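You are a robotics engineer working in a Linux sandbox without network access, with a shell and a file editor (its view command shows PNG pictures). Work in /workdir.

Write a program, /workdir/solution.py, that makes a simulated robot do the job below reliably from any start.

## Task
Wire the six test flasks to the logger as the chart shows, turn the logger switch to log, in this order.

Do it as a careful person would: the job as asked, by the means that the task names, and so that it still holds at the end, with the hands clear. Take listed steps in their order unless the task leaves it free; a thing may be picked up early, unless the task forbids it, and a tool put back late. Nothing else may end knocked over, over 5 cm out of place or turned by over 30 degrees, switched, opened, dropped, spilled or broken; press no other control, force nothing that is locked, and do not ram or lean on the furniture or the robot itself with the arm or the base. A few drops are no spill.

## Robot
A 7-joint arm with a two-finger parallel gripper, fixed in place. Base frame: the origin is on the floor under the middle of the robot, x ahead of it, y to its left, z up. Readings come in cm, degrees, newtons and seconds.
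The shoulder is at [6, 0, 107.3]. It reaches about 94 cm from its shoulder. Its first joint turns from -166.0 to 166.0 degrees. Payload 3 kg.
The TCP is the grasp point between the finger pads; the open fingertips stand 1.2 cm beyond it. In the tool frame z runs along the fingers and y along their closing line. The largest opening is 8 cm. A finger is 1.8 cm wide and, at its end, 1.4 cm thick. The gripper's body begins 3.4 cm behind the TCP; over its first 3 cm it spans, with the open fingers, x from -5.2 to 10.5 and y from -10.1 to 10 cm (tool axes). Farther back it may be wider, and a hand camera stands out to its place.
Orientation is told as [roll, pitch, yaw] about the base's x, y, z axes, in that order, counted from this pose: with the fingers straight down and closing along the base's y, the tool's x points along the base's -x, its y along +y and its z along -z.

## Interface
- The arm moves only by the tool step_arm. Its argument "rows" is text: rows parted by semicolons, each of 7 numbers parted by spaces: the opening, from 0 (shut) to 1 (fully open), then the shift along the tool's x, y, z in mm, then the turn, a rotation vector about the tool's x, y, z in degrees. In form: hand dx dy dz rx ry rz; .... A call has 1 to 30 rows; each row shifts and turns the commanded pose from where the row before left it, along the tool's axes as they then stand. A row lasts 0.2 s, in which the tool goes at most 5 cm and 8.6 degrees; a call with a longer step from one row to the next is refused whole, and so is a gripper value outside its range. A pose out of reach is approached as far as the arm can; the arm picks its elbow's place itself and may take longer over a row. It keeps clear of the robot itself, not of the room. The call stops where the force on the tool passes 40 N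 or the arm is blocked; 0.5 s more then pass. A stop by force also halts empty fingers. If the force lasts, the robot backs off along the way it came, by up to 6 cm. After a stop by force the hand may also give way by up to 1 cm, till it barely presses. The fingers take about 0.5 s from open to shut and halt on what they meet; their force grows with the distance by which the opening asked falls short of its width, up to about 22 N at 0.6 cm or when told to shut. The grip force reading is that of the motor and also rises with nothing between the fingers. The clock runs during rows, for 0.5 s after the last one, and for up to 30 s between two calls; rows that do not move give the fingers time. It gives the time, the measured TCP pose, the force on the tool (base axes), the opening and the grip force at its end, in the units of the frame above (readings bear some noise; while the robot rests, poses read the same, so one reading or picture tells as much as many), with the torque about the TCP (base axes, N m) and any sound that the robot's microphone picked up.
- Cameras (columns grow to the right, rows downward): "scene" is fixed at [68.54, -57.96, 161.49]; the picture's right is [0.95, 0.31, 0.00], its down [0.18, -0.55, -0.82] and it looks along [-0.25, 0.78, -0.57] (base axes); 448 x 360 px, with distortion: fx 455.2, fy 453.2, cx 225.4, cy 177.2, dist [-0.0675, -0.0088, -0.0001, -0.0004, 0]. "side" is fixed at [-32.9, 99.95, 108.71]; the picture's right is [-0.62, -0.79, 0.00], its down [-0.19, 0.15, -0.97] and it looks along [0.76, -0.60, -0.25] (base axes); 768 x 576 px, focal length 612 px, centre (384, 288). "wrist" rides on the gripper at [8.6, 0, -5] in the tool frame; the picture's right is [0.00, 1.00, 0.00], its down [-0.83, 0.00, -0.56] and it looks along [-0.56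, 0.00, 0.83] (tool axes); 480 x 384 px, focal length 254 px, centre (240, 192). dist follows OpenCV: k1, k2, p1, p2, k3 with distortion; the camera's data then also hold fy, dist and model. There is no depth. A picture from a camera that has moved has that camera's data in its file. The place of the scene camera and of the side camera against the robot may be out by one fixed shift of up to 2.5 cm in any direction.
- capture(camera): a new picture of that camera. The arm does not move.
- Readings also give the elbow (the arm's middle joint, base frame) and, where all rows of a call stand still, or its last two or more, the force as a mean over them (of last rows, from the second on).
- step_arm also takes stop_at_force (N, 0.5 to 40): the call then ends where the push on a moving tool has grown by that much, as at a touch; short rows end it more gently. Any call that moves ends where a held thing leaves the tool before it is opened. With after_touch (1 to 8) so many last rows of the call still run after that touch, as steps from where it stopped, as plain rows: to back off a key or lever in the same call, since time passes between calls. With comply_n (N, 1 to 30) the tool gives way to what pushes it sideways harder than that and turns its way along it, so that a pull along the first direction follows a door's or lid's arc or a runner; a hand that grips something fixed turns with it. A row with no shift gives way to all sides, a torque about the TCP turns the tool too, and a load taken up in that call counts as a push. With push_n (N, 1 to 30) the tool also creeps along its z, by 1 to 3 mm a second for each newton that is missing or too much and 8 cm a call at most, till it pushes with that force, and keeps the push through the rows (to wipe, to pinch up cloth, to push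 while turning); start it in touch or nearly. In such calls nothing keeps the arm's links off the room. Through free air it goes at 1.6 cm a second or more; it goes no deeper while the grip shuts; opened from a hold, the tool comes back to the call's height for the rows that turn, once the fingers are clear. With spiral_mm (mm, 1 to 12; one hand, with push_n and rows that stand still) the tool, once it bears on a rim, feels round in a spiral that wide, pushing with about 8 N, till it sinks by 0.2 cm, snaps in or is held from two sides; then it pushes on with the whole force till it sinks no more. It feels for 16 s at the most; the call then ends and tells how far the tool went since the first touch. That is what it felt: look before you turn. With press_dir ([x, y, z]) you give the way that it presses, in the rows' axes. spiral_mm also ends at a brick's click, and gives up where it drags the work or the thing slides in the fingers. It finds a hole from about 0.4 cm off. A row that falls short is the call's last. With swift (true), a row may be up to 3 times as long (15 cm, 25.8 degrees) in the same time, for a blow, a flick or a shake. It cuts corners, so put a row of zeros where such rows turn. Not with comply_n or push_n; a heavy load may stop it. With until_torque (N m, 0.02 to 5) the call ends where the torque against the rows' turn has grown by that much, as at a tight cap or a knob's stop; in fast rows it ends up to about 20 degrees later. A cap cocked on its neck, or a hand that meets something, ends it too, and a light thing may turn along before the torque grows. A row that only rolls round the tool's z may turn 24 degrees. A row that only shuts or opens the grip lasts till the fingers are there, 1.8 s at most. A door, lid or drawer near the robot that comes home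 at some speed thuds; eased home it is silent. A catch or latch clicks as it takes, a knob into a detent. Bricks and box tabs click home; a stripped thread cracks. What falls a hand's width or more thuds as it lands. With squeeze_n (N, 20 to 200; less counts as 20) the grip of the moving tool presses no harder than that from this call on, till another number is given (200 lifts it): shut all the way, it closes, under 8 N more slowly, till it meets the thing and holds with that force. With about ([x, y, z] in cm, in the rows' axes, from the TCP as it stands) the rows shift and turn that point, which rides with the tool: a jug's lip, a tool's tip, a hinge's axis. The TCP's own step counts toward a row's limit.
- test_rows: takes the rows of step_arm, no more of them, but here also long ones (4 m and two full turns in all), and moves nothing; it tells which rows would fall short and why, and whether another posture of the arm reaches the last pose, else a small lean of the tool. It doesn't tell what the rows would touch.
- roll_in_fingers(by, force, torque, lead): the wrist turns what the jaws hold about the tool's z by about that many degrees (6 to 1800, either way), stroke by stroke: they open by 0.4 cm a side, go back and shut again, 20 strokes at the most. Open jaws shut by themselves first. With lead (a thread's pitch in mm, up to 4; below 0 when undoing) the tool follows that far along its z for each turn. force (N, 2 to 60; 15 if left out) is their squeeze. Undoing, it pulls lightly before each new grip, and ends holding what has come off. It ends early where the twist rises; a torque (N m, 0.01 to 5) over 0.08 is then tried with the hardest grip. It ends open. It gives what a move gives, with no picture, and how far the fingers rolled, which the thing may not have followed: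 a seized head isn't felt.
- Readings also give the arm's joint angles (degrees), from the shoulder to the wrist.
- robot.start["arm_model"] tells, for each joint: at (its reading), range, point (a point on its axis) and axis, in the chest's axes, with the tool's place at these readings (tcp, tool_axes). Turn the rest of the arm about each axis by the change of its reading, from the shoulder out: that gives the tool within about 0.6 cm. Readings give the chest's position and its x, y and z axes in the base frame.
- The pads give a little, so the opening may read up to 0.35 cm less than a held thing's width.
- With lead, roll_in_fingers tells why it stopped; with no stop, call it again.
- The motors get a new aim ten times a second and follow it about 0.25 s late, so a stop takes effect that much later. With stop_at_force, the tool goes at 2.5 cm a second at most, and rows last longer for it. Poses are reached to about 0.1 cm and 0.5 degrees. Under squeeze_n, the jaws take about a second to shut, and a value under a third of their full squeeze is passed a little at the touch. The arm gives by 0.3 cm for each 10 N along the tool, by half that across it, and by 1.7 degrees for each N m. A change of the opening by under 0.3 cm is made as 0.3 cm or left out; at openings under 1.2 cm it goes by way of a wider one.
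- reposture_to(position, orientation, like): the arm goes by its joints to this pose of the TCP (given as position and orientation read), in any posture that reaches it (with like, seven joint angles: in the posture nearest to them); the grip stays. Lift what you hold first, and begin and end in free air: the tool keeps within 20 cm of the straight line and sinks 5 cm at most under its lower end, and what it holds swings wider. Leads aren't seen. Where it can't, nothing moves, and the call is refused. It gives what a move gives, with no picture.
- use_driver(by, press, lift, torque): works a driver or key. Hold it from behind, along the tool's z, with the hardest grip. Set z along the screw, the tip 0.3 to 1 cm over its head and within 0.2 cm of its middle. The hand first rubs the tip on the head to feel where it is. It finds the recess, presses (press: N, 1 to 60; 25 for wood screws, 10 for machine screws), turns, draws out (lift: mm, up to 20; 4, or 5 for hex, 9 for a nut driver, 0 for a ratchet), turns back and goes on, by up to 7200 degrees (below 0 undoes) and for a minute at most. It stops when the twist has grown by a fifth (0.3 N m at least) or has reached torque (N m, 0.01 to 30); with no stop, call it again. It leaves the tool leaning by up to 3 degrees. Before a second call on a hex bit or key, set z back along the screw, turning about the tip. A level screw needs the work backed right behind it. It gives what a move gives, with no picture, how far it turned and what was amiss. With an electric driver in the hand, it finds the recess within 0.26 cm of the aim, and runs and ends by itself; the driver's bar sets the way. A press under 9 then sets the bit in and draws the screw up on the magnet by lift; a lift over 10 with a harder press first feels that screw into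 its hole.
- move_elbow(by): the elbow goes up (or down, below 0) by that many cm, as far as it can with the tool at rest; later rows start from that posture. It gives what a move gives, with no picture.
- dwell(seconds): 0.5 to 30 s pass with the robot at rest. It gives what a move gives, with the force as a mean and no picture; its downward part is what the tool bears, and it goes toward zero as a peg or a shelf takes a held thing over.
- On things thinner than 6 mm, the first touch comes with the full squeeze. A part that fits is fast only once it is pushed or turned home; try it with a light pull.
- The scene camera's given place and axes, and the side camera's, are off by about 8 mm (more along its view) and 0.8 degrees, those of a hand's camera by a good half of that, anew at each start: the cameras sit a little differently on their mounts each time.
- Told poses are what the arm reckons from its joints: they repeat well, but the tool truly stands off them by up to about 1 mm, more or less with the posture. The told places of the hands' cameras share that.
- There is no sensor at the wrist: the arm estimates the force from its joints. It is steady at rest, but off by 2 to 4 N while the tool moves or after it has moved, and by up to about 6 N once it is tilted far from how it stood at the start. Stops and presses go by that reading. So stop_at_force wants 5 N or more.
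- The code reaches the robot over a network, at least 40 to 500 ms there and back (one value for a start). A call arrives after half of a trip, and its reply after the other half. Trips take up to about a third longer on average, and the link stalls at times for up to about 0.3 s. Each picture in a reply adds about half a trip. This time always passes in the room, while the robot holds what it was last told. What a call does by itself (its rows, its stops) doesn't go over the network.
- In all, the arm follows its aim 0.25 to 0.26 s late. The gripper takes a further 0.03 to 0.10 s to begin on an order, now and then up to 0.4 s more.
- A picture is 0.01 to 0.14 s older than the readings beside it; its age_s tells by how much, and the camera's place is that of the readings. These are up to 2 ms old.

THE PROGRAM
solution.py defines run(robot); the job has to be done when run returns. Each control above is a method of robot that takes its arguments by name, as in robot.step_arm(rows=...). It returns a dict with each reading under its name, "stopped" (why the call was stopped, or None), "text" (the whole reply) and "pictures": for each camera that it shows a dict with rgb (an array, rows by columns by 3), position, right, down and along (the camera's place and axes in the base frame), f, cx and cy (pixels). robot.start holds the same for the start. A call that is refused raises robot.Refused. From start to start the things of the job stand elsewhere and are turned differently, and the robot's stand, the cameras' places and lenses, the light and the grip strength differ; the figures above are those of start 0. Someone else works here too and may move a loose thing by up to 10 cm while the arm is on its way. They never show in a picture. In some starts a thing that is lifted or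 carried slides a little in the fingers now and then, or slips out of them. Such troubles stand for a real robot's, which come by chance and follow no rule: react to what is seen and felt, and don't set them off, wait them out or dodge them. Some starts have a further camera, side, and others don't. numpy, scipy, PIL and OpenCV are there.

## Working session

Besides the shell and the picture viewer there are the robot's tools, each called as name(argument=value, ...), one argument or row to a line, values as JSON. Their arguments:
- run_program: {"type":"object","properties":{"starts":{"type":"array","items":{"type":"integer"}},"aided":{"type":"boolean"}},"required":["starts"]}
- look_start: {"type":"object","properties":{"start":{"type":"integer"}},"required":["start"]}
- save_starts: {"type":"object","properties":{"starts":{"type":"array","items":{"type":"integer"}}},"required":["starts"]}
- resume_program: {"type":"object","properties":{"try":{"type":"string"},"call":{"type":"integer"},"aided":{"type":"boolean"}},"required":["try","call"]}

Start 0 reads:
time: 0.0
position: [6.9, 46.14, 109.18]
orientation: [0.0, 0.1, 0.0]
force: [0.0, 0.0, 0.0]
moment: [0.0, 0.0, 0.0]
grip_width: 8.0
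grip_force: 0.0
joint angles: [63.1, -17.3, 24.0, 132.6, 7.8, 63.4, 82.6]
elbow: [2.0, -0.41, 139.7]
chest position: [0.01, 0.01, 107.29]
chest axes: [[1.0, 0.0, 0.0], [0.0, 1.0, 0.0], [0.0, 0.0, 1.0]]
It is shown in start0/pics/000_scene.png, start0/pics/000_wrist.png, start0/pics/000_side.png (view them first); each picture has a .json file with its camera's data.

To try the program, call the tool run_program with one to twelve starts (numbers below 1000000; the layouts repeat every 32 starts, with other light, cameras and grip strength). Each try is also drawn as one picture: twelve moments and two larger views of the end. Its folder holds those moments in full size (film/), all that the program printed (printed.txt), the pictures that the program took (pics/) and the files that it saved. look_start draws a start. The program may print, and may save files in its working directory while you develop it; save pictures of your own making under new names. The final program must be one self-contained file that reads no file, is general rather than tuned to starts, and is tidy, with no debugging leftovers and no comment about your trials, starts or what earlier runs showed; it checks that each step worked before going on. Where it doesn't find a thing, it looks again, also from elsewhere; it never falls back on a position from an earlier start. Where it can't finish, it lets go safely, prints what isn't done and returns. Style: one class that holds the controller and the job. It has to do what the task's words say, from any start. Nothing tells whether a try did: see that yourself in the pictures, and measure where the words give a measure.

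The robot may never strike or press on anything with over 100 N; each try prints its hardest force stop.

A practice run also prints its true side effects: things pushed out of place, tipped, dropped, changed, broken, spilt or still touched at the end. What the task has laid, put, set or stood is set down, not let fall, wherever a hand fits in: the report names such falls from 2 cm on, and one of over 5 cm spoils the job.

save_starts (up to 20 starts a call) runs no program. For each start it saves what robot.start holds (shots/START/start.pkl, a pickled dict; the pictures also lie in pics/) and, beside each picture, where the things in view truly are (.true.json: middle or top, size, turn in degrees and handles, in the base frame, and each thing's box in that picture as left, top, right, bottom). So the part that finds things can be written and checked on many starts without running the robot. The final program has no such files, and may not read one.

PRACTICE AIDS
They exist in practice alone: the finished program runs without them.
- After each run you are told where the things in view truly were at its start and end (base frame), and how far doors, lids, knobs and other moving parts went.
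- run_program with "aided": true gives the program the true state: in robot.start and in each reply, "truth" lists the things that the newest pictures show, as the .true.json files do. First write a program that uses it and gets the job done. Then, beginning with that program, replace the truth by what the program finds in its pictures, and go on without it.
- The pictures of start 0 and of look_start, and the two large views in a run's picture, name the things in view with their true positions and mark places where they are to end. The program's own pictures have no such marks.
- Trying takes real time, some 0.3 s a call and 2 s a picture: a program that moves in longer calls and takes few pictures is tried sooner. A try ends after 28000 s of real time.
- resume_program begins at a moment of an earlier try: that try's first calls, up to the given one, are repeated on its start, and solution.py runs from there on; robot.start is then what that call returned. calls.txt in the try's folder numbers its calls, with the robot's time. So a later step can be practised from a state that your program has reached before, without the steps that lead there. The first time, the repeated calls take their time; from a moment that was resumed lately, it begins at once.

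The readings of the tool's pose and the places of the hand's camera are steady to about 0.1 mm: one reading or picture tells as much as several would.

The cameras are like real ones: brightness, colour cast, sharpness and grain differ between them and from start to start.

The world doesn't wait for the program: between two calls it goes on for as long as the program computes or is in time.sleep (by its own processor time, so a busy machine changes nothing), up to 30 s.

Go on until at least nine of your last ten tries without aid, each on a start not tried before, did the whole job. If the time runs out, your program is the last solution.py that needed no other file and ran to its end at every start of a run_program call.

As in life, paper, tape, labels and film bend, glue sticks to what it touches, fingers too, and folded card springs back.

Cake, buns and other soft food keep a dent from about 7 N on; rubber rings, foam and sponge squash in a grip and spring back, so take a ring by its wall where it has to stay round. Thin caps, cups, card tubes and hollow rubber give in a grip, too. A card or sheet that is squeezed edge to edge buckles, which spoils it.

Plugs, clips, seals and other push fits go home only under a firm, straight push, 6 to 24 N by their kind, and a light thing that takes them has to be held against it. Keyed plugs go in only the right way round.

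```bash
cd /workdir; ls -laR . | head -50; for f in start0/pics/*.json; do echo $f; cat $f; echo; done; nproc; free -g; python3 -c "import cv2, scipy, numpy; print(cv2.__version__, scipy.__version__, numpy.__version__)"; pip list 2>/dev/null
```

```text
.:
total 16
drwxr-xr-x  4 agent agent 4096 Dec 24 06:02 .
drwxr-xr-x 22 root  root  4096 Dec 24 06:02 ..
drwxr-xr-x  2 agent agent 4096 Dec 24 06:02 pics
drwxr-xr-x  3 agent agent 4096 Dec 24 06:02 start0

./pics:
total 8
drwxr-xr-x 2 agent agent 4096 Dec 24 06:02 .
drwxr-xr-x 4 agent agent 4096 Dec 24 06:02 ..

./start0:
total 12
drwxr-xr-x 3 agent agent 4096 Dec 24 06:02 .
drwxr-xr-x 4 agent agent 4096 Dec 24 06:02 ..
drwxr-xr-x 2 agent agent 4096 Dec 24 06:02 pics

./start0/pics:
total 1200
drwxr-xr-x 2 agent agent   4096 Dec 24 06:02 .
drwxr-xr-x 3 agent agent   4096 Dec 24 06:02 ..
-rw-r--r-- 1 agent agent    277 Jan  1  1970 000_scene.json
-rw-r--r-- 1 agent agent 256917 Jan  1  1970 000_scene.png
-rw-r--r-- 1 agent agent    197 Jan  1  1970 000_side.json
-rw-r--r-- 1 agent agent 665176 Jan  1  1970 000_side.png
-rw-r--r-- 1 agent agent    195 Jan  1  1970 000_wrist.json
-rw-r--r-- 1 agent agent 282298 Jan  1  1970 000_wrist.png
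start0/pics/000_scene.json
{"position": [68.54, -57.96, 161.49], "right": [0.9504, 0.3109, 0.0], "down": [0.1787, -0.5462, -0.8184], "along": [-0.2545, 0.7778, -0.5747], "f": 455.2, "cx": 225.4, "cy": 177.2, "fy": 453.2, "dist": [-0.0675, -0.0088, -0.0001, -0.0004, 0], "model": "radial", "age_s": 0.092}
start0/pics/000_side.json
{"position": [-32.9, 99.95, 108.71], "right": [-0.6194, -0.7851, 0.0], "down": [-0.1933, 0.1525, -0.9692], "along": [0.7609, -0.6004, -0.2463], "f": 611.8, "cx": 384.0, "cy": 288.0, "age_s": 0.089}
start0/pics/000_wrist.json
{"position": [-1.86, 46.18, 114.24], "right": [0.0008, 1.0, -0.0003], "down": [0.8274, -0.0005, 0.5616], "along": [0.5616, -0.0006, -0.8274], "f": 254.3, "cx": 240.0, "cy": 192.0, "age_s": 0.037}
2
               total        used        free      shared  buff/cache   available
Mem:               3           0           3           0           0           3
Swap:              0           0           0
4.12.0 1.16.1 2.3.5
```

View /workdir/start0/pics/000_scene.png

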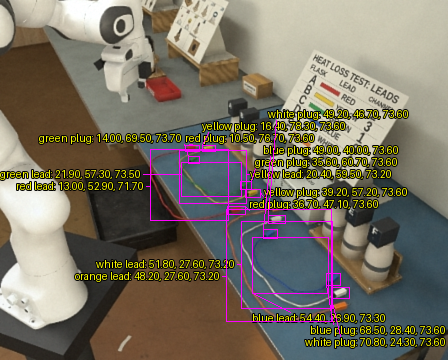

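View /workdir/start0/pics/000_wrist.png

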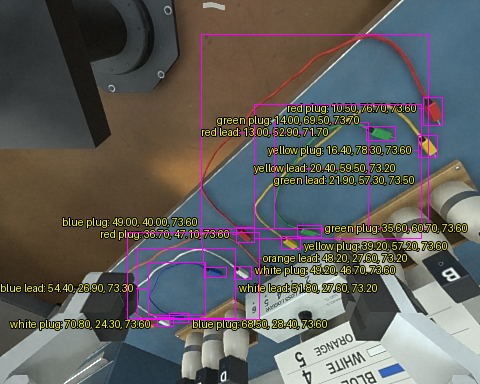

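View /workdir/start0/pics/000_side.png

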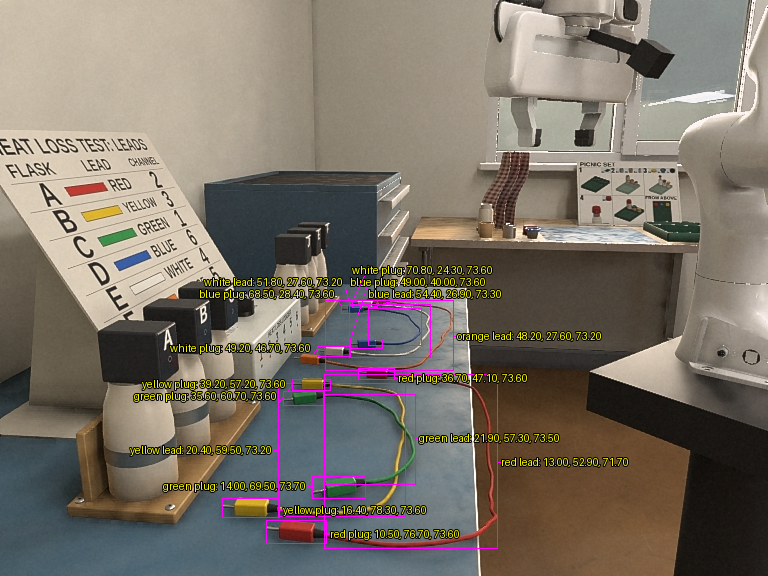

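save_starts(
  starts=[0,1,2,3,4,5,6,7,8,9,10,11,12,13,14,15],
)

```text
shots/0: start.pkl, pics/000_scene.true.json, pics/000_wrist.true.json, pics/000_side.true.json
shots/1: start.pkl, pics/000_scene.true.json, pics/000_wrist.true.json, pics/000_side.true.json
shots/2: start.pkl, pics/000_scene.true.json, pics/000_wrist.true.json, pics/000_side.true.json
shots/3: start.pkl, pics/000_scene.true.json, pics/000_wrist.true.json, pics/000_side.true.json
shots/4: start.pkl, pics/000_scene.true.json, pics/000_wrist.true.json, pics/000_side.true.json
shots/5: start.pkl, pics/000_scene.true.json, pics/000_wrist.true.json, pics/000_side.true.json
shots/6: start.pkl, pics/000_scene.true.json, pics/000_wrist.true.json, pics/000_side.true.json
shots/7: start.pkl, pics/000_scene.true.json, pics/000_wrist.true.json, pics/000_side.true.json
shots/8: start.pkl, pics/000_scene.true.json, pics/000_wrist.true.json, pics/000_side.true.json
shots/9: start.pkl, pics/000_scene.true.json, pics/000_wrist.true.json, pics/000_side.true.json
shots/10: start.pkl, pics/000_scene.true.json, pics/000_wrist.true.json, pics/000_side.true.json
shots/11: start.pkl, pics/000_scene.true.json, pics/000_wrist.true.json, pics/000_side.true.json
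shots/12: start.pkl, pics/000_scene.true.json, pics/000_wrist.true.json, pics/000_side.true.json
shots/13: start.pkl, pics/000_scene.true.json, pics/000_wrist.true.json, pics/000_side.true.json
shots/14: start.pkl, pics/000_scene.true.json, pics/000_wrist.true.json, pics/000_side.true.json
shots/15: start.pkl, pics/000_scene.true.json, pics/000_wrist.true.json, pics/000_side.true.json
```

save_starts(
  starts=[16,17,18,19,20,21,22,23,24,25,26,27,28,29,30,31],
)

```text
shots/16: start.pkl, pics/000_scene.true.json, pics/000_wrist.true.json, pics/000_side.true.json
shots/17: start.pkl, pics/000_scene.true.json, pics/000_wrist.true.json, pics/000_side.true.json
shots/18: start.pkl, pics/000_scene.true.json, pics/000_wrist.true.json, pics/000_side.true.json
shots/19: start.pkl, pics/000_scene.true.json, pics/000_wrist.true.json, pics/000_side.true.json
shots/20: start.pkl, pics/000_scene.true.json, pics/000_wrist.true.json, pics/000_side.true.json
shots/21: start.pkl, pics/000_scene.true.json, pics/000_wrist.true.json, pics/000_side.true.json
shots/22: start.pkl, pics/000_scene.true.json, pics/000_wrist.true.json, pics/000_side.true.json
shots/23: start.pkl, pics/000_scene.true.json, pics/000_wrist.true.json, pics/000_side.true.json
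shots/24: start.pkl, pics/000_scene.true.json, pics/000_wrist.true.json, pics/000_side.true.json
shots/25: start.pkl, pics/000_scene.true.json, pics/000_wrist.true.json, pics/000_side.true.json
shots/26: start.pkl, pics/000_scene.true.json, pics/000_wrist.true.json, pics/000_side.true.json
shots/27: start.pkl, pics/000_scene.true.json, pics/000_wrist.true.json, pics/000_side.true.json
shots/28: start.pkl, pics/000_scene.true.json, pics/000_wrist.true.json, pics/000_side.true.json
shots/29: start.pkl, pics/000_scene.true.json, pics/000_wrist.true.json, pics/000_side.true.json
shots/30: start.pkl, pics/000_scene.true.json, pics/000_wrist.true.json, pics/000_side.true.json
shots/31: start.pkl, pics/000_scene.true.json, pics/000_wrist.true.json, pics/000_side.true.json
```

```bash
cd /workdir; ls -R shots/0; cat shots/0/pics/000_side.true.json; echo; python3 -c "
import pickle
d=pickle.load(open('shots/0/start.pkl','rb'))
for k,v in d.items():
    if k=='pictures':
        for c,p in v.items(): print(c,{a:(b.shape if a=='rgb' else b) for a,b in p.items()})
    else: print(k,v)
"
```

```text
shots/0:
pics
start.pkl

shots/0/pics:
000_scene.json
000_scene.png
000_scene.true.json
000_side.json
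000_side.png
000_side.true.json
000_wrist.json
000_wrist.png
000_wrist.true.json
{"time_s": 0.0, "things": [{"name": "red lead", "centre": [13.0, 52.9, 71.7], "corners": [[24.4, 38.7, 73.2], [34.7, 45.4, 73.6], [8.5, 74.9, 73.6], [0.1, 63.9, 73.4]], "top_z": 73.6, "box": [324, 374, 497, 548]}, {"name": "red plug", "centre": [10.5, 76.7, 73.6], "size": [1.3, 1.3, 5.6], "yaw": -48.0, "tilt": 90, "foot_top_z": [73.0, 74.3], "box": [266, 520, 326, 543]}, {"name": "red plug", "centre": [36.7, 47.1, 73.6], "size": [1.3, 1.3, 5.6], "yaw": -48.0, "tilt": 90, "foot_top_z": [73.0, 74.3], "box": [358, 368, 394, 379]}, {"name": "yellow lead", "centre": [20.4, 59.5, 73.2], "corners": [[9.4, 68.0, 73.2], [29.8, 49.1, 73.2], [37.5, 55.2, 73.6], [14.7, 76.3, 73.6]], "top_z": 73.6, "box": [278, 383, 405, 516]}, {"name": "yellow plug", "centre": [16.4, 78.3, 73.6], "size": [1.3, 1.3, 5.6], "yaw": -42.0, "tilt": 90, "foot_top_z": [73.0, 74.3], "box": [222, 498, 279, 517]}, {"name": "yellow plug", "centre": [39.2, 57.2, 73.6], "size": [1.3, 1.3, 5.6], "yaw": -40.0, "tilt": 90, "foot_top_z": [73.0, 74.3], "box": [292, 379, 330, 390]}, {"name": "green lead", "centre": [21.9, 57.3, 73.5], "corners": [[13.0, 61.1, 73.6], [30.5, 53.4, 73.2], [34.7, 58.3, 73.6], [13.1, 67.0, 73.7]], "top_z": 73.7, "box": [323, 394, 415, 484]}, {"name": "green plug", "centre": [14.0, 69.5, 73.7], "size": [1.3, 1.3, 5.6], "yaw": -19.0, "tilt": 88, "foot_top_z": [73.0, 74.4], "box": [312, 476, 365, 498]}, {"name": "green plug", "centre": [35.6, 60.7, 73.6], "size": [1.3, 1.3, 5.6], "yaw": -21.0, "tilt": 90, "foot_top_z": [73.0, 74.3], "box": [283, 391, 323, 405]}, {"name": "blue lead", "centre": [54.4, 26.9, 73.3], "corners": [[46.3, 32.0, 73.2], [61.3, 21.9, 73.2], [67.1, 26.2, 73.6], [47.6, 37.8, 73.6]], "top_z":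 73.6, "box": [368, 308, 421, 345]}, {"name": "blue plug", "centre": [68.5, 28.4, 73.6], "size": [1.3, 1.3, 5.6], "yaw": -31.0, "tilt": 90, "foot_top_z": [73.0, 74.3], "box": [341, 305, 368, 313]}, {"name": "blue plug", "centre": [49.0, 40.0, 73.6], "size": [1.3, 1.3, 5.6], "yaw": -31.0, "tilt": 90, "foot_top_z": [73.0, 74.3], "box": [350, 339, 382, 348]}, {"name": "white lead", "centre": [51.8, 27.6, 73.2], "corners": [[41.5, 36.9, 73.2], [61.5, 17.3, 73.2], [68.9, 22.5, 73.6], [47.3, 44.9, 73.6]], "top_z": 73.6, "box": [349, 304, 430, 357]}, {"name": "white plug", "centre": [70.8, 24.3, 73.6], "size": [1.3, 1.3, 5.6], "yaw": -46.0, "tilt": 90, "foot_top_z": [73.0, 74.3], "box": [352, 300, 377, 307]}, {"name": "white plug", "centre": [49.2, 46.7, 73.6], "size": [1.3, 1.3, 5.6], "yaw": -46.0, "tilt": 90, "foot_top_z": [73.0, 74.3], "box": [317, 346, 350, 356]}, {"name": "orange lead", "centre": [48.2, 27.6, 73.2], "corners": [[57.6, 12.3, 73.2], [69.2, 18.4, 73.6], [46.1, 50.5, 73.6], [36.4, 40.1, 73.2]], "top_z": 73.6, "box": [325, 300, 453, 370]}]}
stopped None
text time: 0.0
position: [6.9, 46.14, 109.18]
orientation: [0.0, 0.1, 0.0]
force: [0.0, 0.0, 0.0]
moment: [0.0, 0.0, 0.0]
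grip_width: 8.0
grip_force: 0.0
joint angles: [63.1, -17.3, 24.0, 132.6, 7.8, 63.4, 82.6]
elbow: [2.0, -0.41, 139.7]
chest position: [0.01, 0.01, 107.29]
chest axes: [[1.0, 0.0, 0.0], [0.0, 1.0, 0.0], [0.0, 0.0, 1.0]]
time 0.0
position [6.9, 46.14, 109.18]
orientation [0.0, 0.1, 0.0]
force [0.0, 0.0, 0.0]
moment [0.0, 0.0, 0.0]
grip_width 8.0
grip_force 0.0
joint angles [63.1, -17.3, 24.0, 132.6, 7.8, 63.4, 82.6]
elbow [2.0, -0.41, 139.7]
chest position [0.01, 0.01, 107.29]
chest axes [[1.0, 0.0, 0.0], [0.0, 1.0, 0.0], [0.0, 0.0, 1.0]]
scene {'position': array([ 68.54, -57.96, 161.49]), 'right': array([0.9504, 0.3109, 0.    ]), 'down': array([ 0.1787, -0.5462, -0.8184]), 'along': array([-0.2545,  0.7778, -0.5747]), 'f': 455.2, 'cx': 225.4, 'cy': 177.2, 'fy': 453.2, 'dist': array([-0.0675, -0.0088, -0.0001, -0.0004,  0.    ]), 'model': 'radial', 'age_s': 0.092, 'rgb': (360, 448, 3)}
wrist {'position': array([ -1.86,  46.18, 114.24]), 'right': array([ 8.e-04,  1.e+00, -3.e-04]), 'down': array([ 8.274e-01, -5.000e-04,  5.616e-01]), 'along': array([ 5.616e-01, -6.000e-04, -8.274e-01]), 'f': 254.3, 'cx': 240.0, 'cy': 192.0, 'age_s': 0.037, 'rgb': (384, 480, 3)}
side {'position': array([-32.9 ,  99.95, 108.71]), 'right': array([-0.6194, -0.7851,  0.    ]), 'down': array([-0.1933,  0.1525, -0.9692]), 'along': array([ 0.7609, -0.6004, -0.2463]), 'f': 611.8, 'cx': 384.0, 'cy': 288.0, 'age_s': 0.089, 'rgb': (576, 768, 3)}
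arm_model {'at': [63.11, -17.27, 23.97, 132.6, 7.81, 63.43, 82.57], 'range': [[-164.0, 164.0], [-99.0, 99.0], [-164.0, 164.0], [6.0, 174.0], [-164.0, 164.0], [-33.0, 179.0], [-209.0, 119.0]], 'point': [[6.0, 0.0, 0.0], [6.0, 0.0, 0.0], [1.76, -8.37, 30.18], [2.02, -0.43, 32.41], [5.8, 37.41, 22.57], [5.8, 37.41, 22.57], [6.92, 46.14, 11.88]], 'axis': [[0.0, 0.0, 1.0], [-0.8919, 0.4523, 0.0], [-0.1343, -0.2647, 0.9549], [-0.9904, 0.0674, -0.1206], [0.1148, 0.8873, -0.4468], [-0.9917, 0.1288, 0.001], [-0.0009, 0.0007, -1.0]], 'slides': [False, False, False, False, False, False, False], 'tcp': [6.91, 46.15, 1.88], 'tool_axes': [[-1.0, -0.0005, 0.0009], [-0.0005, 1.0, 0.0007], [-0.0009, 0.0007, -1.0]]}
```

```bash
cd /workdir; mkdir -p v; cat > mont.py <<'E'
import sys, cv2, numpy as np
def mont(files, cols, scale=1.0, labels=None):
    ims=[]
    for i,f in enumerate(files):
        im=cv2.imread(f) if isinstance(f,str) else f.copy()
        if scale!=1: im=cv2.resize(im,None,fx=scale,fy=scale,interpolation=cv2.INTER_CUBIC if scale>1 else cv2.INTER_AREA)
        if labels: cv2.putText(im,str(labels[i]),(4,16),0,0.55,(0,255,255),2)
        ims.append(im)
    h=max(i.shape[0] for i in ims); w=max(i.shape[1] for i in ims)
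    rows=(len(ims)+cols-1)//cols
    out=np.zeros((rows*h,cols*w,3),np.uint8)
    for i,im in enumerate(ims):
        r,c=divmod(i,cols); out[r*h:r*h+im.shape[0],c*w:c*w+im.shape[1]]=im
    return out
if __name__=='__main__':
    out,cols,scale=sys.argv[1],int(sys.argv[2]),float(sys.argv[3])
    fs=sys.argv[4:]
    cv2.imwrite(out,mont(fs,cols,scale,[f[-28:] for f in fs]))
E
python3 - <<'E'
from mont import *
cv2.imwrite('v/a.png',mont([f'shots/{i}/pics/000_scene.png' for i in range(16)],4,1,list(range(16))))
cv2.imwrite('v/b.png',mont([f'shots/{i}/pics/000_wrist.png' for i in range(16)],4,1,list(range(16))))
cv2.imwrite('v/c.png',mont([f'shots/0/pics/000_scene.png'],1,3))
E
```

```text
(no output)
```

View /workdir/v/a.png

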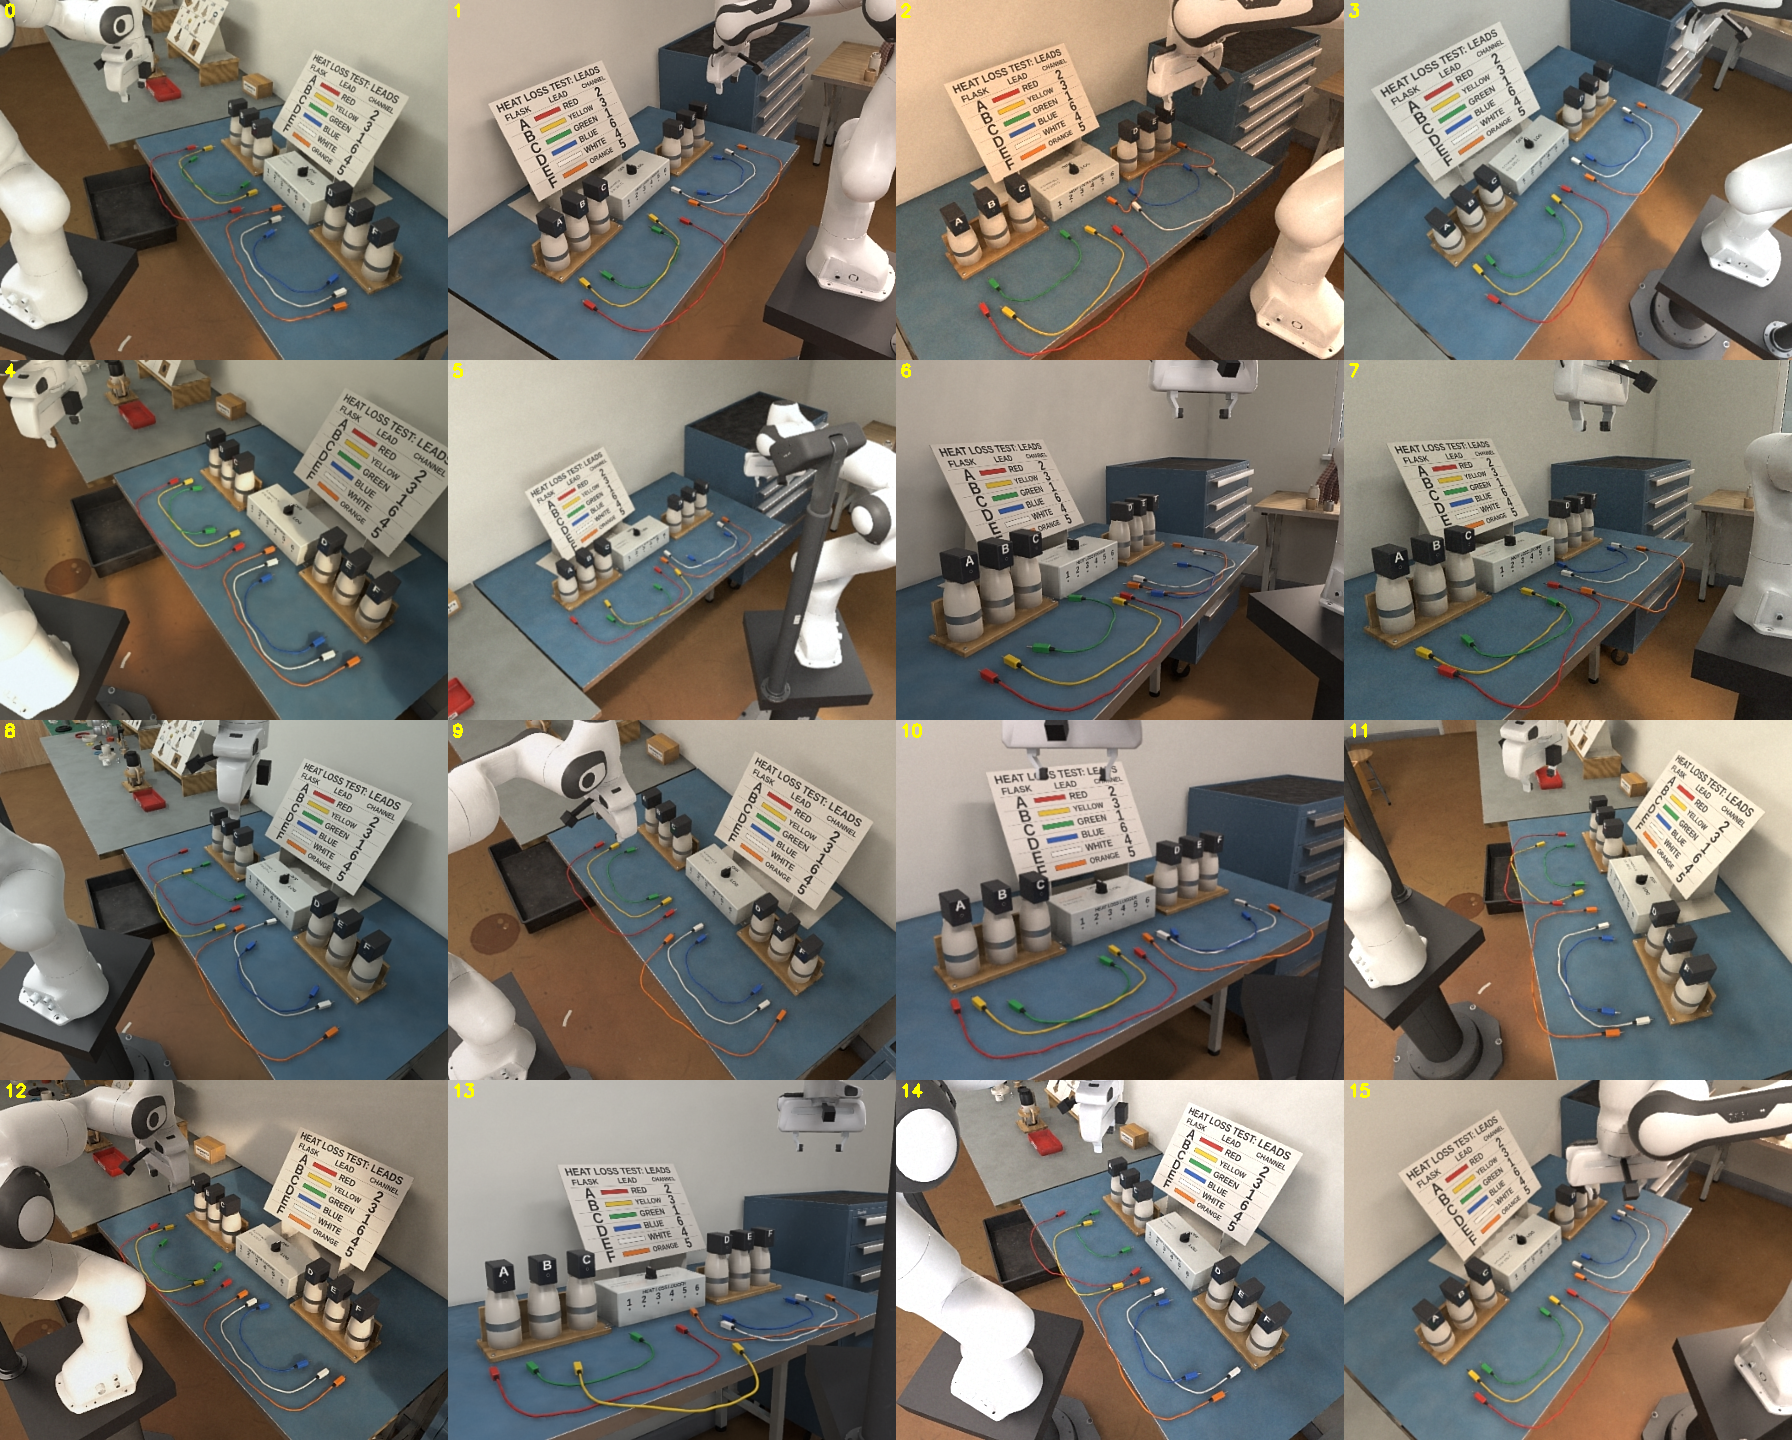

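View /workdir/v/b.png

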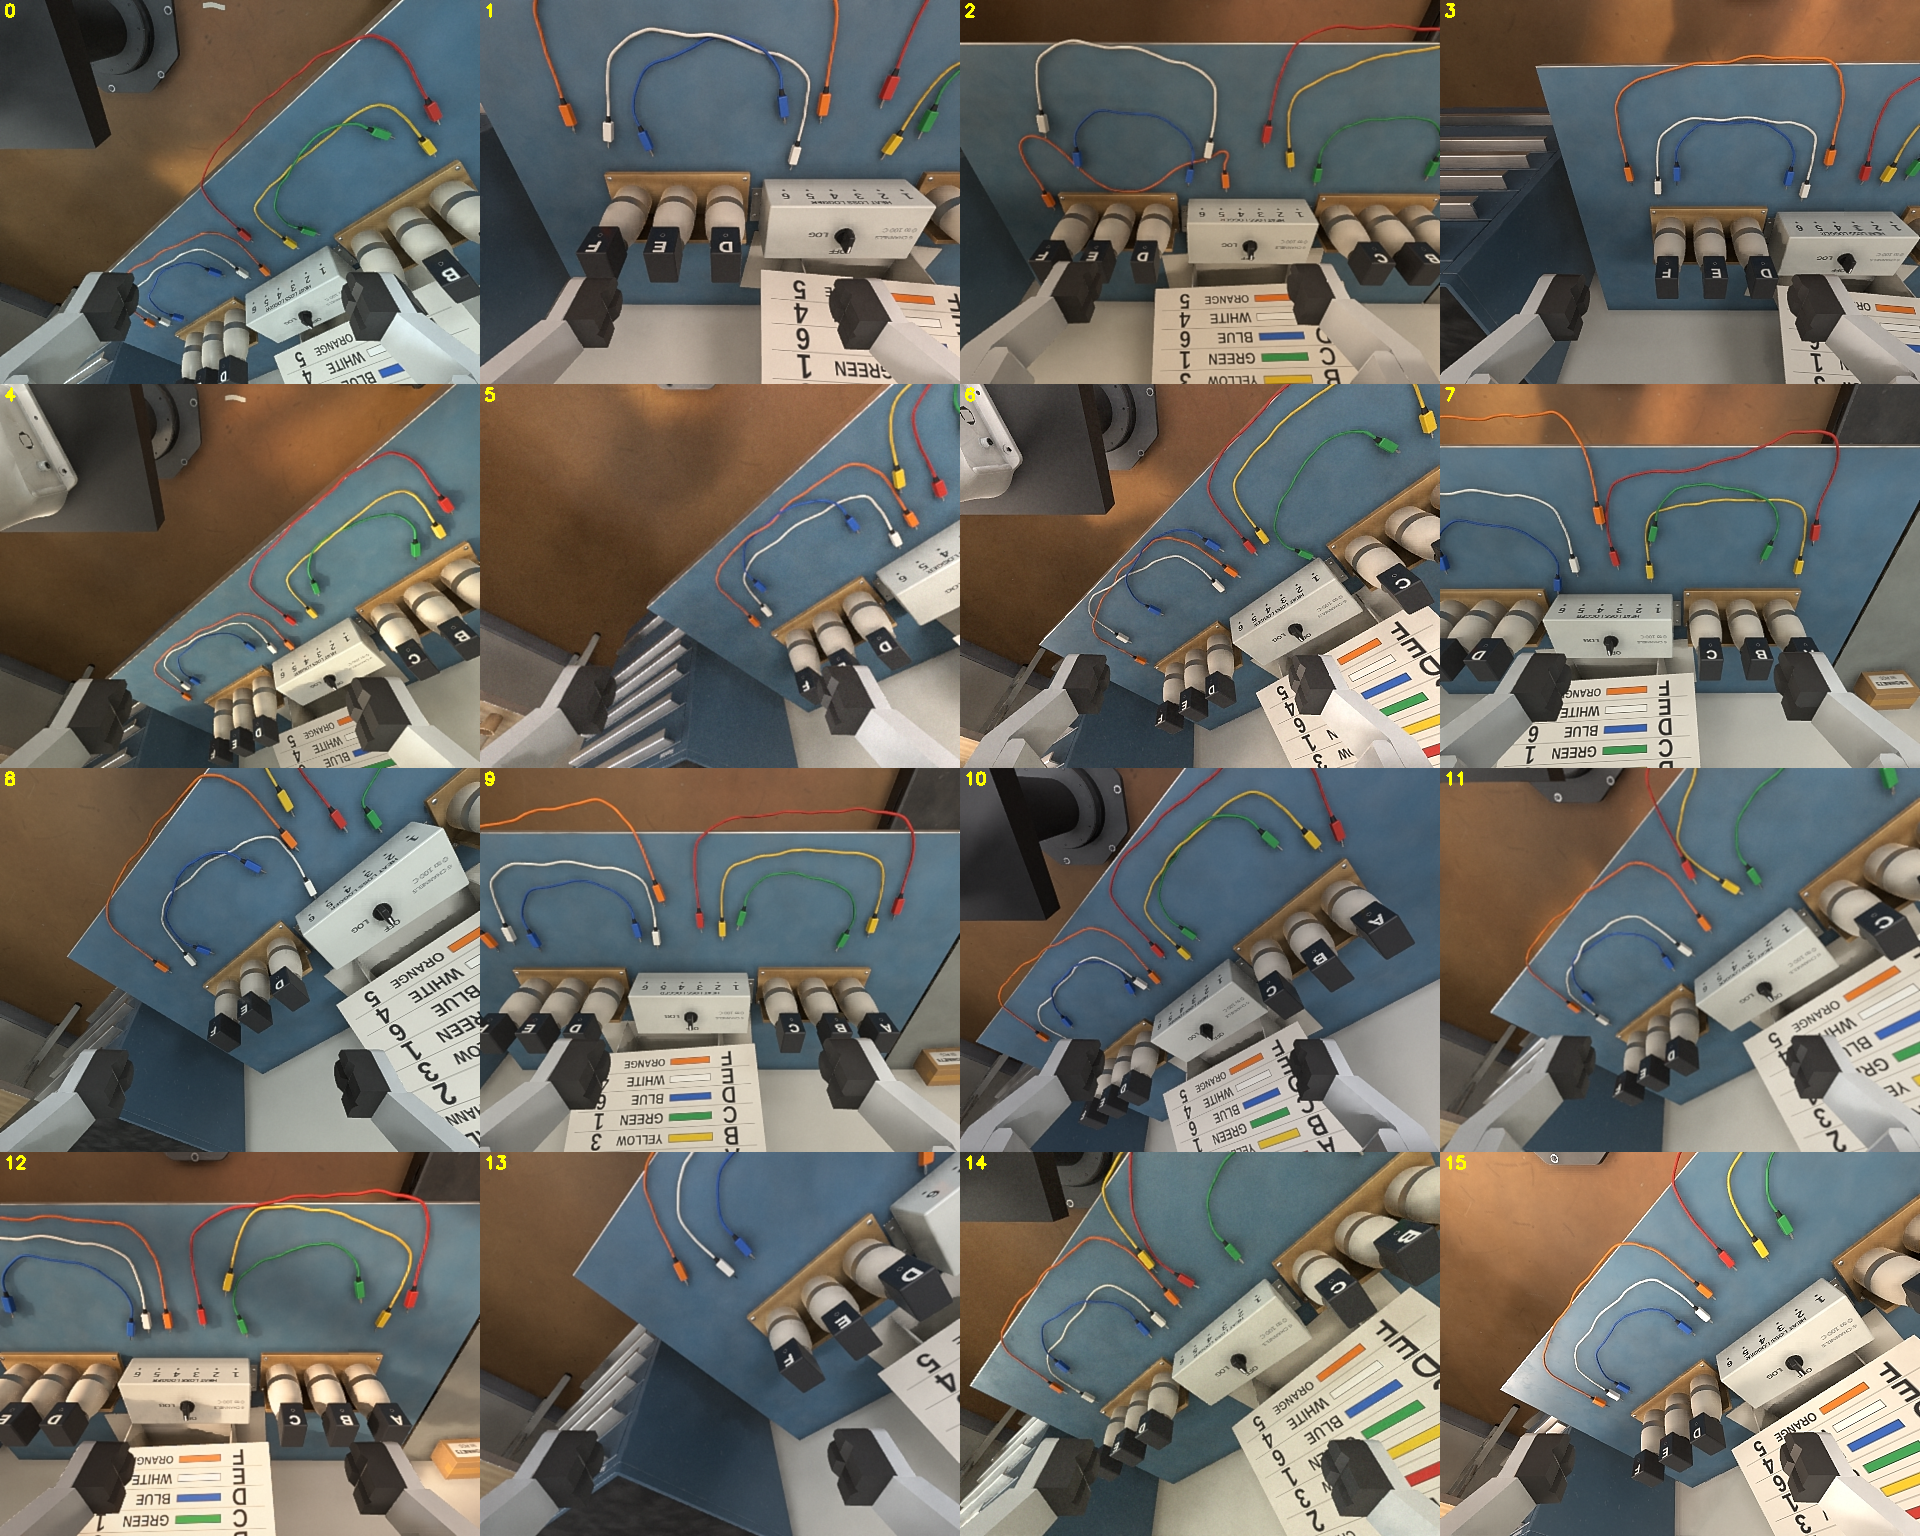

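View /workdir/v/c.png

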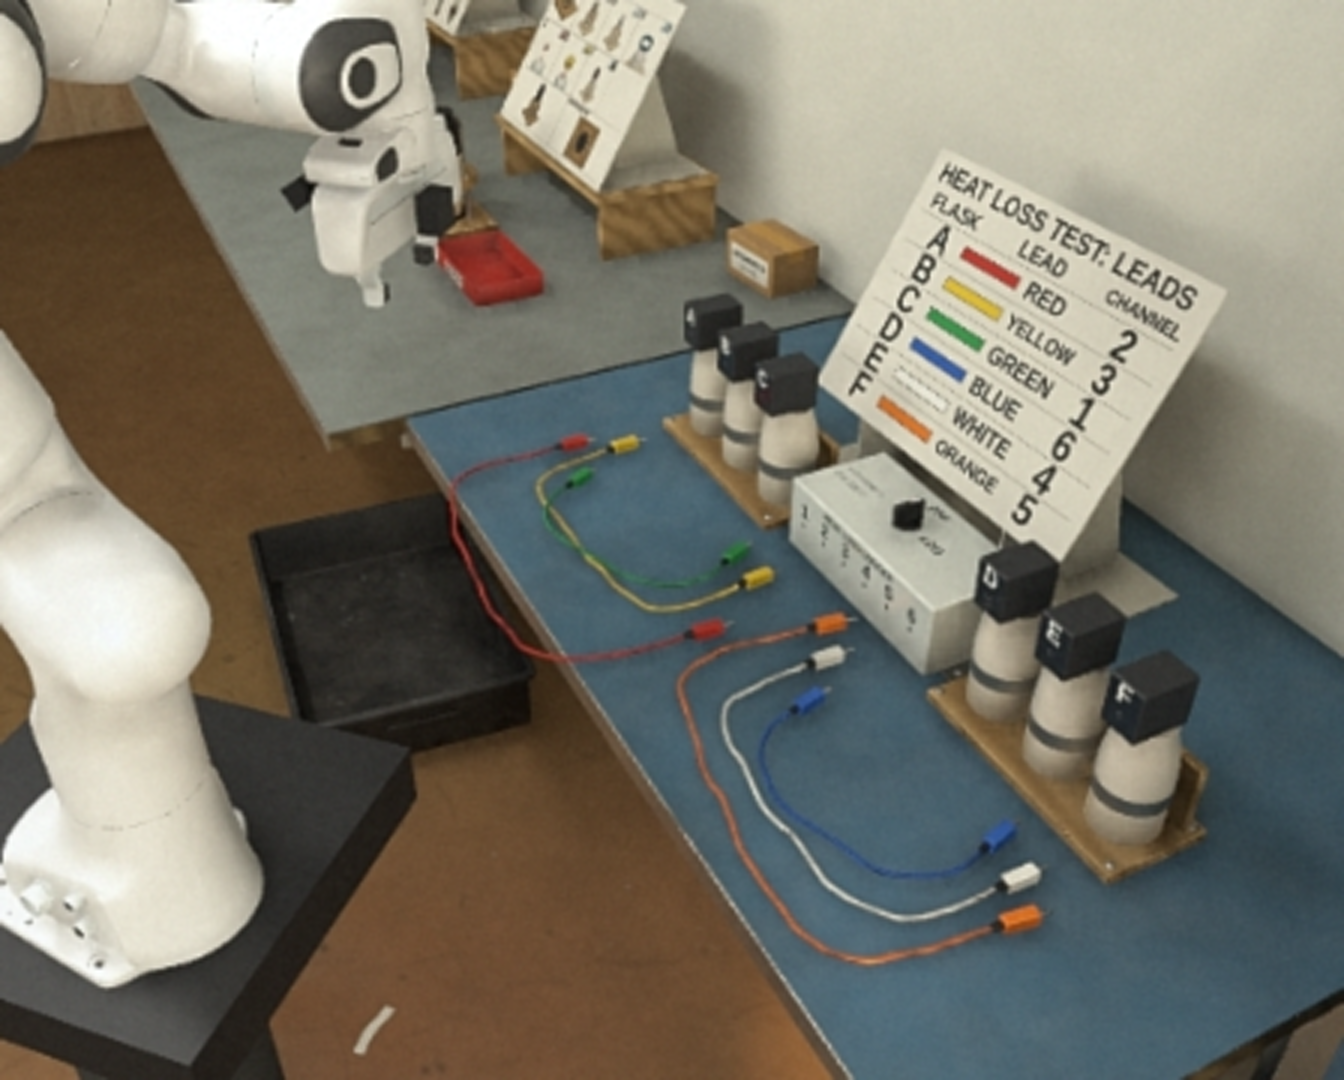

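```bash
cd /workdir; python3 - <<'E'
from mont import *
cv2.imwrite('v/a.png',mont([f'shots/{i}/pics/000_scene.png' for i in range(16,32)],4,1,list(range(16,32))))
cv2.imwrite('v/b.png',mont([f'shots/{i}/pics/000_wrist.png' for i in range(16,32)],4,1,list(range(16,32))))
import pickle,json
for i in range(32):
    d=pickle.load(open(f'shots/{i}/start.pkl','rb'))
    p=d['pictures']
    names=set()
    for c in p:
        t=json.load(open(f'shots/{i}/pics/000_{c}.true.json'))
        for th in t['things']: names.add(th['name'])
    w=p['wrist']
    t=json.load(open(f'shots/{i}/pics/000_scene.true.json'))
    pl=[th for th in t['things'] if 'plug' in th['name']]
    print(i,d['position'],d['orientation'],d['chest position'],list(p),w['f'],w['rgb'].shape,'z',pl[0]['centre'][2],'yaw',np.median([x['yaw'] for x in pl]),np.round(np.mean([x['centre'] for x in pl],0)), [n for n in names if 'plug' not in n and 'lead' not in n], set(tuple(x['size']) for x in pl))
E
```

```text
0 [6.9, 46.14, 109.18] [0.0, 0.1, 0.0] [0.01, 0.01, 107.29] ['scene', 'wrist', 'side'] 254.3 (384, 480, 3) z 73.6 yaw -41.0 [39. 53. 74.] [] {(1.3, 1.3, 5.6)}
1 [49.17, -20.29, 108.46] [0.0, 0.0, 0.1] [0.01, -0.01, 107.29] ['scene', 'wrist', 'side'] 254.3 (384, 480, 3) z 73.6 yaw -95.5 [55.  5. 74.] [] {(1.3, 1.3, 5.6)}
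2 [40.51, -0.33, 113.55] [0.0, 0.0, 0.0] [-0.0, -0.0, 107.29] ['scene', 'wrist', 'side'] 254.3 (384, 480, 3) z 73.6 yaw -93.5 [53. 14. 74.] [] {(1.3, 1.3, 5.6)}
3 [37.36, -23.92, 113.25] [-0.1, 0.1, 0.2] [-0.01, 0.0, 107.31] ['scene', 'wrist', 'side'] 254.3 (384, 480, 3) z 73.6 yaw -91.0 [56. 14. 74.] [] {(1.3, 1.3, 5.6)}
4 [4.11, 37.5, 116.63] [0.0, -0.1, 0.0] [-0.0, -0.01, 107.29] ['scene', 'wrist', 'side'] 254.3 (384, 480, 3) z 73.6 yaw -47.5 [40. 52. 74.] [] {(1.3, 1.3, 5.6)}
5 [35.76, 12.77, 116.19] [0.0, 0.0, 0.0] [0.0, 0.01, 107.31] ['scene', 'wrist', 'side'] 254.3 (384, 480, 3) z 73.6 yaw -49.5 [39. 51. 74.] [] {(1.3, 1.3, 5.6)}
6 [7.94, 39.9, 115.62] [0.0, 0.0, 0.0] [0.0, -0.0, 107.31] ['scene', 'wrist', 'side'] 254.3 (384, 480, 3) z 73.6 yaw -46.0 [22. 53. 74.] [] {(1.3, 1.3, 5.6)}
7 [37.36, 24.16, 113.61] [0.0, 0.0, 0.1] [0.0, 0.01, 107.3] ['scene', 'wrist', 'side'] 254.3 (384, 480, 3) z 73.6 yaw -90.0 [56. 14. 74.] [] {(1.3, 1.3, 5.6)}
8 [40.4, 24.48, 118.87] [0.0, 0.0, 0.0] [-0.0, -0.0, 107.3] ['scene', 'wrist', 'side'] 254.3 (384, 480, 3) z 73.6 yaw -43.5 [37. 41. 74.] [] {(1.3, 1.3, 5.6)}
9 [51.45, 16.15, 116.59] [0.0, 0.0, -0.1] [-0.0, 0.01, 107.29] ['scene', 'wrist', 'side'] 254.3 (384, 480, 3) z 73.6 yaw -88.0 [68. 14. 74.] [] {(1.3, 1.3, 5.6)}
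10 [3.62, 52.33, 114.88] [0.1, 0.0, 0.0] [-0.01, -0.0, 107.32] ['scene', 'wrist', 'side'] 254.3 (384, 480, 3) z 73.6 yaw -47.0 [24. 46. 74.] [] {(1.3, 1.3, 5.6)}
11 [25.59, 41.24, 114.53] [0.0, 0.0, 0.0] [0.01, 0.0, 107.3] ['scene', 'wrist', 'side'] 254.3 (384, 480, 3) z 73.6 yaw -50.0 [35. 48. 74.] [] {(1.3, 1.3, 5.6)}
12 [34.24, 16.06, 113.49] [0.0, 0.0, -0.1] [0.0, 0.01, 107.28] ['scene', 'wrist', 'side'] 254.3 (384, 480, 3) z 73.6 yaw -92.0 [48. 10. 74.] [] {(1.3, 1.3, 5.6)}
13 [43.73, 16.98, 113.78] [-0.1, 0.0, 0.2] [0.01, 0.0, 107.3] ['scene', 'wrist', 'side'] 254.3 (384, 480, 3) z 73.6 yaw -46.0 [21. 47. 74.] [] {(1.3, 1.3, 5.6)}
14 [16.85, 46.43, 116.48] [0.0, 0.0, 0.0] [-0.0, 0.01, 107.3] ['scene', 'wrist', 'side'] 254.3 (384, 480, 3) z 73.6 yaw -47.0 [25. 43. 74.] [] {(1.3, 1.3, 5.6)}
15 [32.18, 39.04, 114.42] [0.0, 0.0, 0.0] [-0.02, 0.01, 107.3] ['scene', 'wrist', 'side'] 254.3 (384, 480, 3) z 73.6 yaw -45.0 [38. 52. 74.] [] {(1.3, 1.3, 5.6)}
16 [35.44, -15.17, 118.53] [0.2, -0.1, 0.0] [0.01, -0.0, 107.31] ['scene', 'wrist', 'side'] 254.3 (384, 480, 3) z 73.6 yaw -39.0 [54. 19. 74.] [] {(1.3, 1.3, 5.6)}
17 [33.71, 34.9, 113.43] [0.0, 0.0, 0.1] [0.01, -0.02, 107.31] ['scene', 'wrist', 'side'] 254.3 (384, 480, 3) z 73.6 yaw -49.0 [32. 53. 74.] [] {(1.3, 1.3, 5.6)}
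18 [16.43, 41.26, 109.53] [0.0, 0.0, 0.0] [0.02, -0.01, 107.3] ['scene', 'wrist', 'side'] 254.3 (384, 480, 3) z 73.6 yaw -49.0 [44. 46. 74.] [] {(1.3, 1.3, 5.6)}
19 [23.31, 42.54, 117.66] [0.0, 0.0, 0.0] [-0.01, 0.0, 107.3] ['scene', 'wrist', 'side'] 254.3 (384, 480, 3) z 73.6 yaw -48.0 [37. 53. 74.] [] {(1.3, 1.3, 5.6)}
20 [-1.99, 48.48, 110.26] [0.0, 0.0, 0.0] [-0.01, -0.0, 107.3] ['scene', 'wrist', 'side'] 254.3 (384, 480, 3) z 73.6 yaw -51.0 [32. 52. 74.] [] {(1.3, 1.3, 5.6)}
21 [38.31, 24.45, 116.48] [0.0, 0.0, 0.0] [0.0, 0.01, 107.29] ['scene', 'wrist', 'side'] 254.3 (384, 480, 3) z 73.6 yaw -45.0 [40. 47. 74.] [] {(1.3, 1.3, 5.6)}
22 [-2.04, 48.81, 117.64] [0.1, 0.0, 0.0] [-0.01, 0.0, 107.3] ['scene', 'wrist', 'side'] 254.3 (384, 480, 3) z 73.6 yaw -48.0 [38. 52. 74.] [] {(1.3, 1.3, 5.6)}
23 [35.37, 17.66, 115.93] [0.0, 0.0, 0.0] [0.01, 0.0, 107.31] ['scene', 'wrist', 'side'] 254.3 (384, 480, 3) z 73.6 yaw -47.0 [43. 47. 74.] [] {(1.3, 1.3, 5.6)}
24 [12.22, 38.89, 113.69] [0.0, 0.0, 0.0] [0.0, 0.0, 107.28] ['scene', 'wrist', 'side'] 254.3 (384, 480, 3) z 73.6 yaw -43.0 [29. 42. 74.] [] {(1.3, 1.3, 5.6)}
25 [27.55, 39.94, 115.25] [0.0, 0.0, 0.0] [0.0, -0.01, 107.29] ['scene', 'wrist', 'side'] 254.3 (384, 480, 3) z 73.6 yaw -45.0 [38. 53. 74.] [] {(1.3, 1.3, 5.6)}
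26 [41.64, -24.89, 113.68] [-0.1, 0.0, 0.0] [0.01, 0.01, 107.29] ['scene', 'wrist', 'side'] 254.3 (384, 480, 3) z 73.6 yaw -93.0 [46.  9. 74.] [] {(1.3, 1.3, 5.6)}
27 [3.58, 49.72, 113.13] [0.0, 0.0, 0.0] [-0.01, 0.02, 107.3] ['scene', 'wrist', 'side'] 254.3 (384, 480, 3) z 73.6 yaw -54.0 [36. 43. 74.] [] {(1.3, 1.3, 5.6)}
28 [13.37, 45.38, 111.52] [0.0, 0.1, 0.2] [0.01, -0.01, 107.3] ['scene', 'wrist', 'side'] 254.3 (384, 480, 3) z 73.6 yaw -47.5 [34. 52. 74.] [] {(1.3, 1.3, 5.6)}
29 [0.77, 44.23, 114.62] [0.0, 0.1, 0.0] [0.0, 0.0, 107.29] ['scene', 'wrist', 'side'] 254.3 (384, 480, 3) z 73.6 yaw -49.5 [32. 52. 74.] [] {(1.3, 1.3, 5.6)}
30 [29.17, 31.89, 117.79] [0.0, 0.0, 0.0] [0.01, -0.0, 107.28] ['scene', 'wrist', 'side'] 254.3 (384, 480, 3) z 73.6 yaw -90.0 [49. 21. 74.] [] {(1.3, 1.3, 5.6)}
31 [32.12, 36.45, 112.51] [0.0, 0.0, 0.0] [-0.02, -0.0, 107.31] ['scene', 'wrist', 'side'] 254.3 (384, 480, 3) z 73.6 yaw -39.0 [31. 44. 74.] [] {(1.3, 1.3, 5.6)}
```

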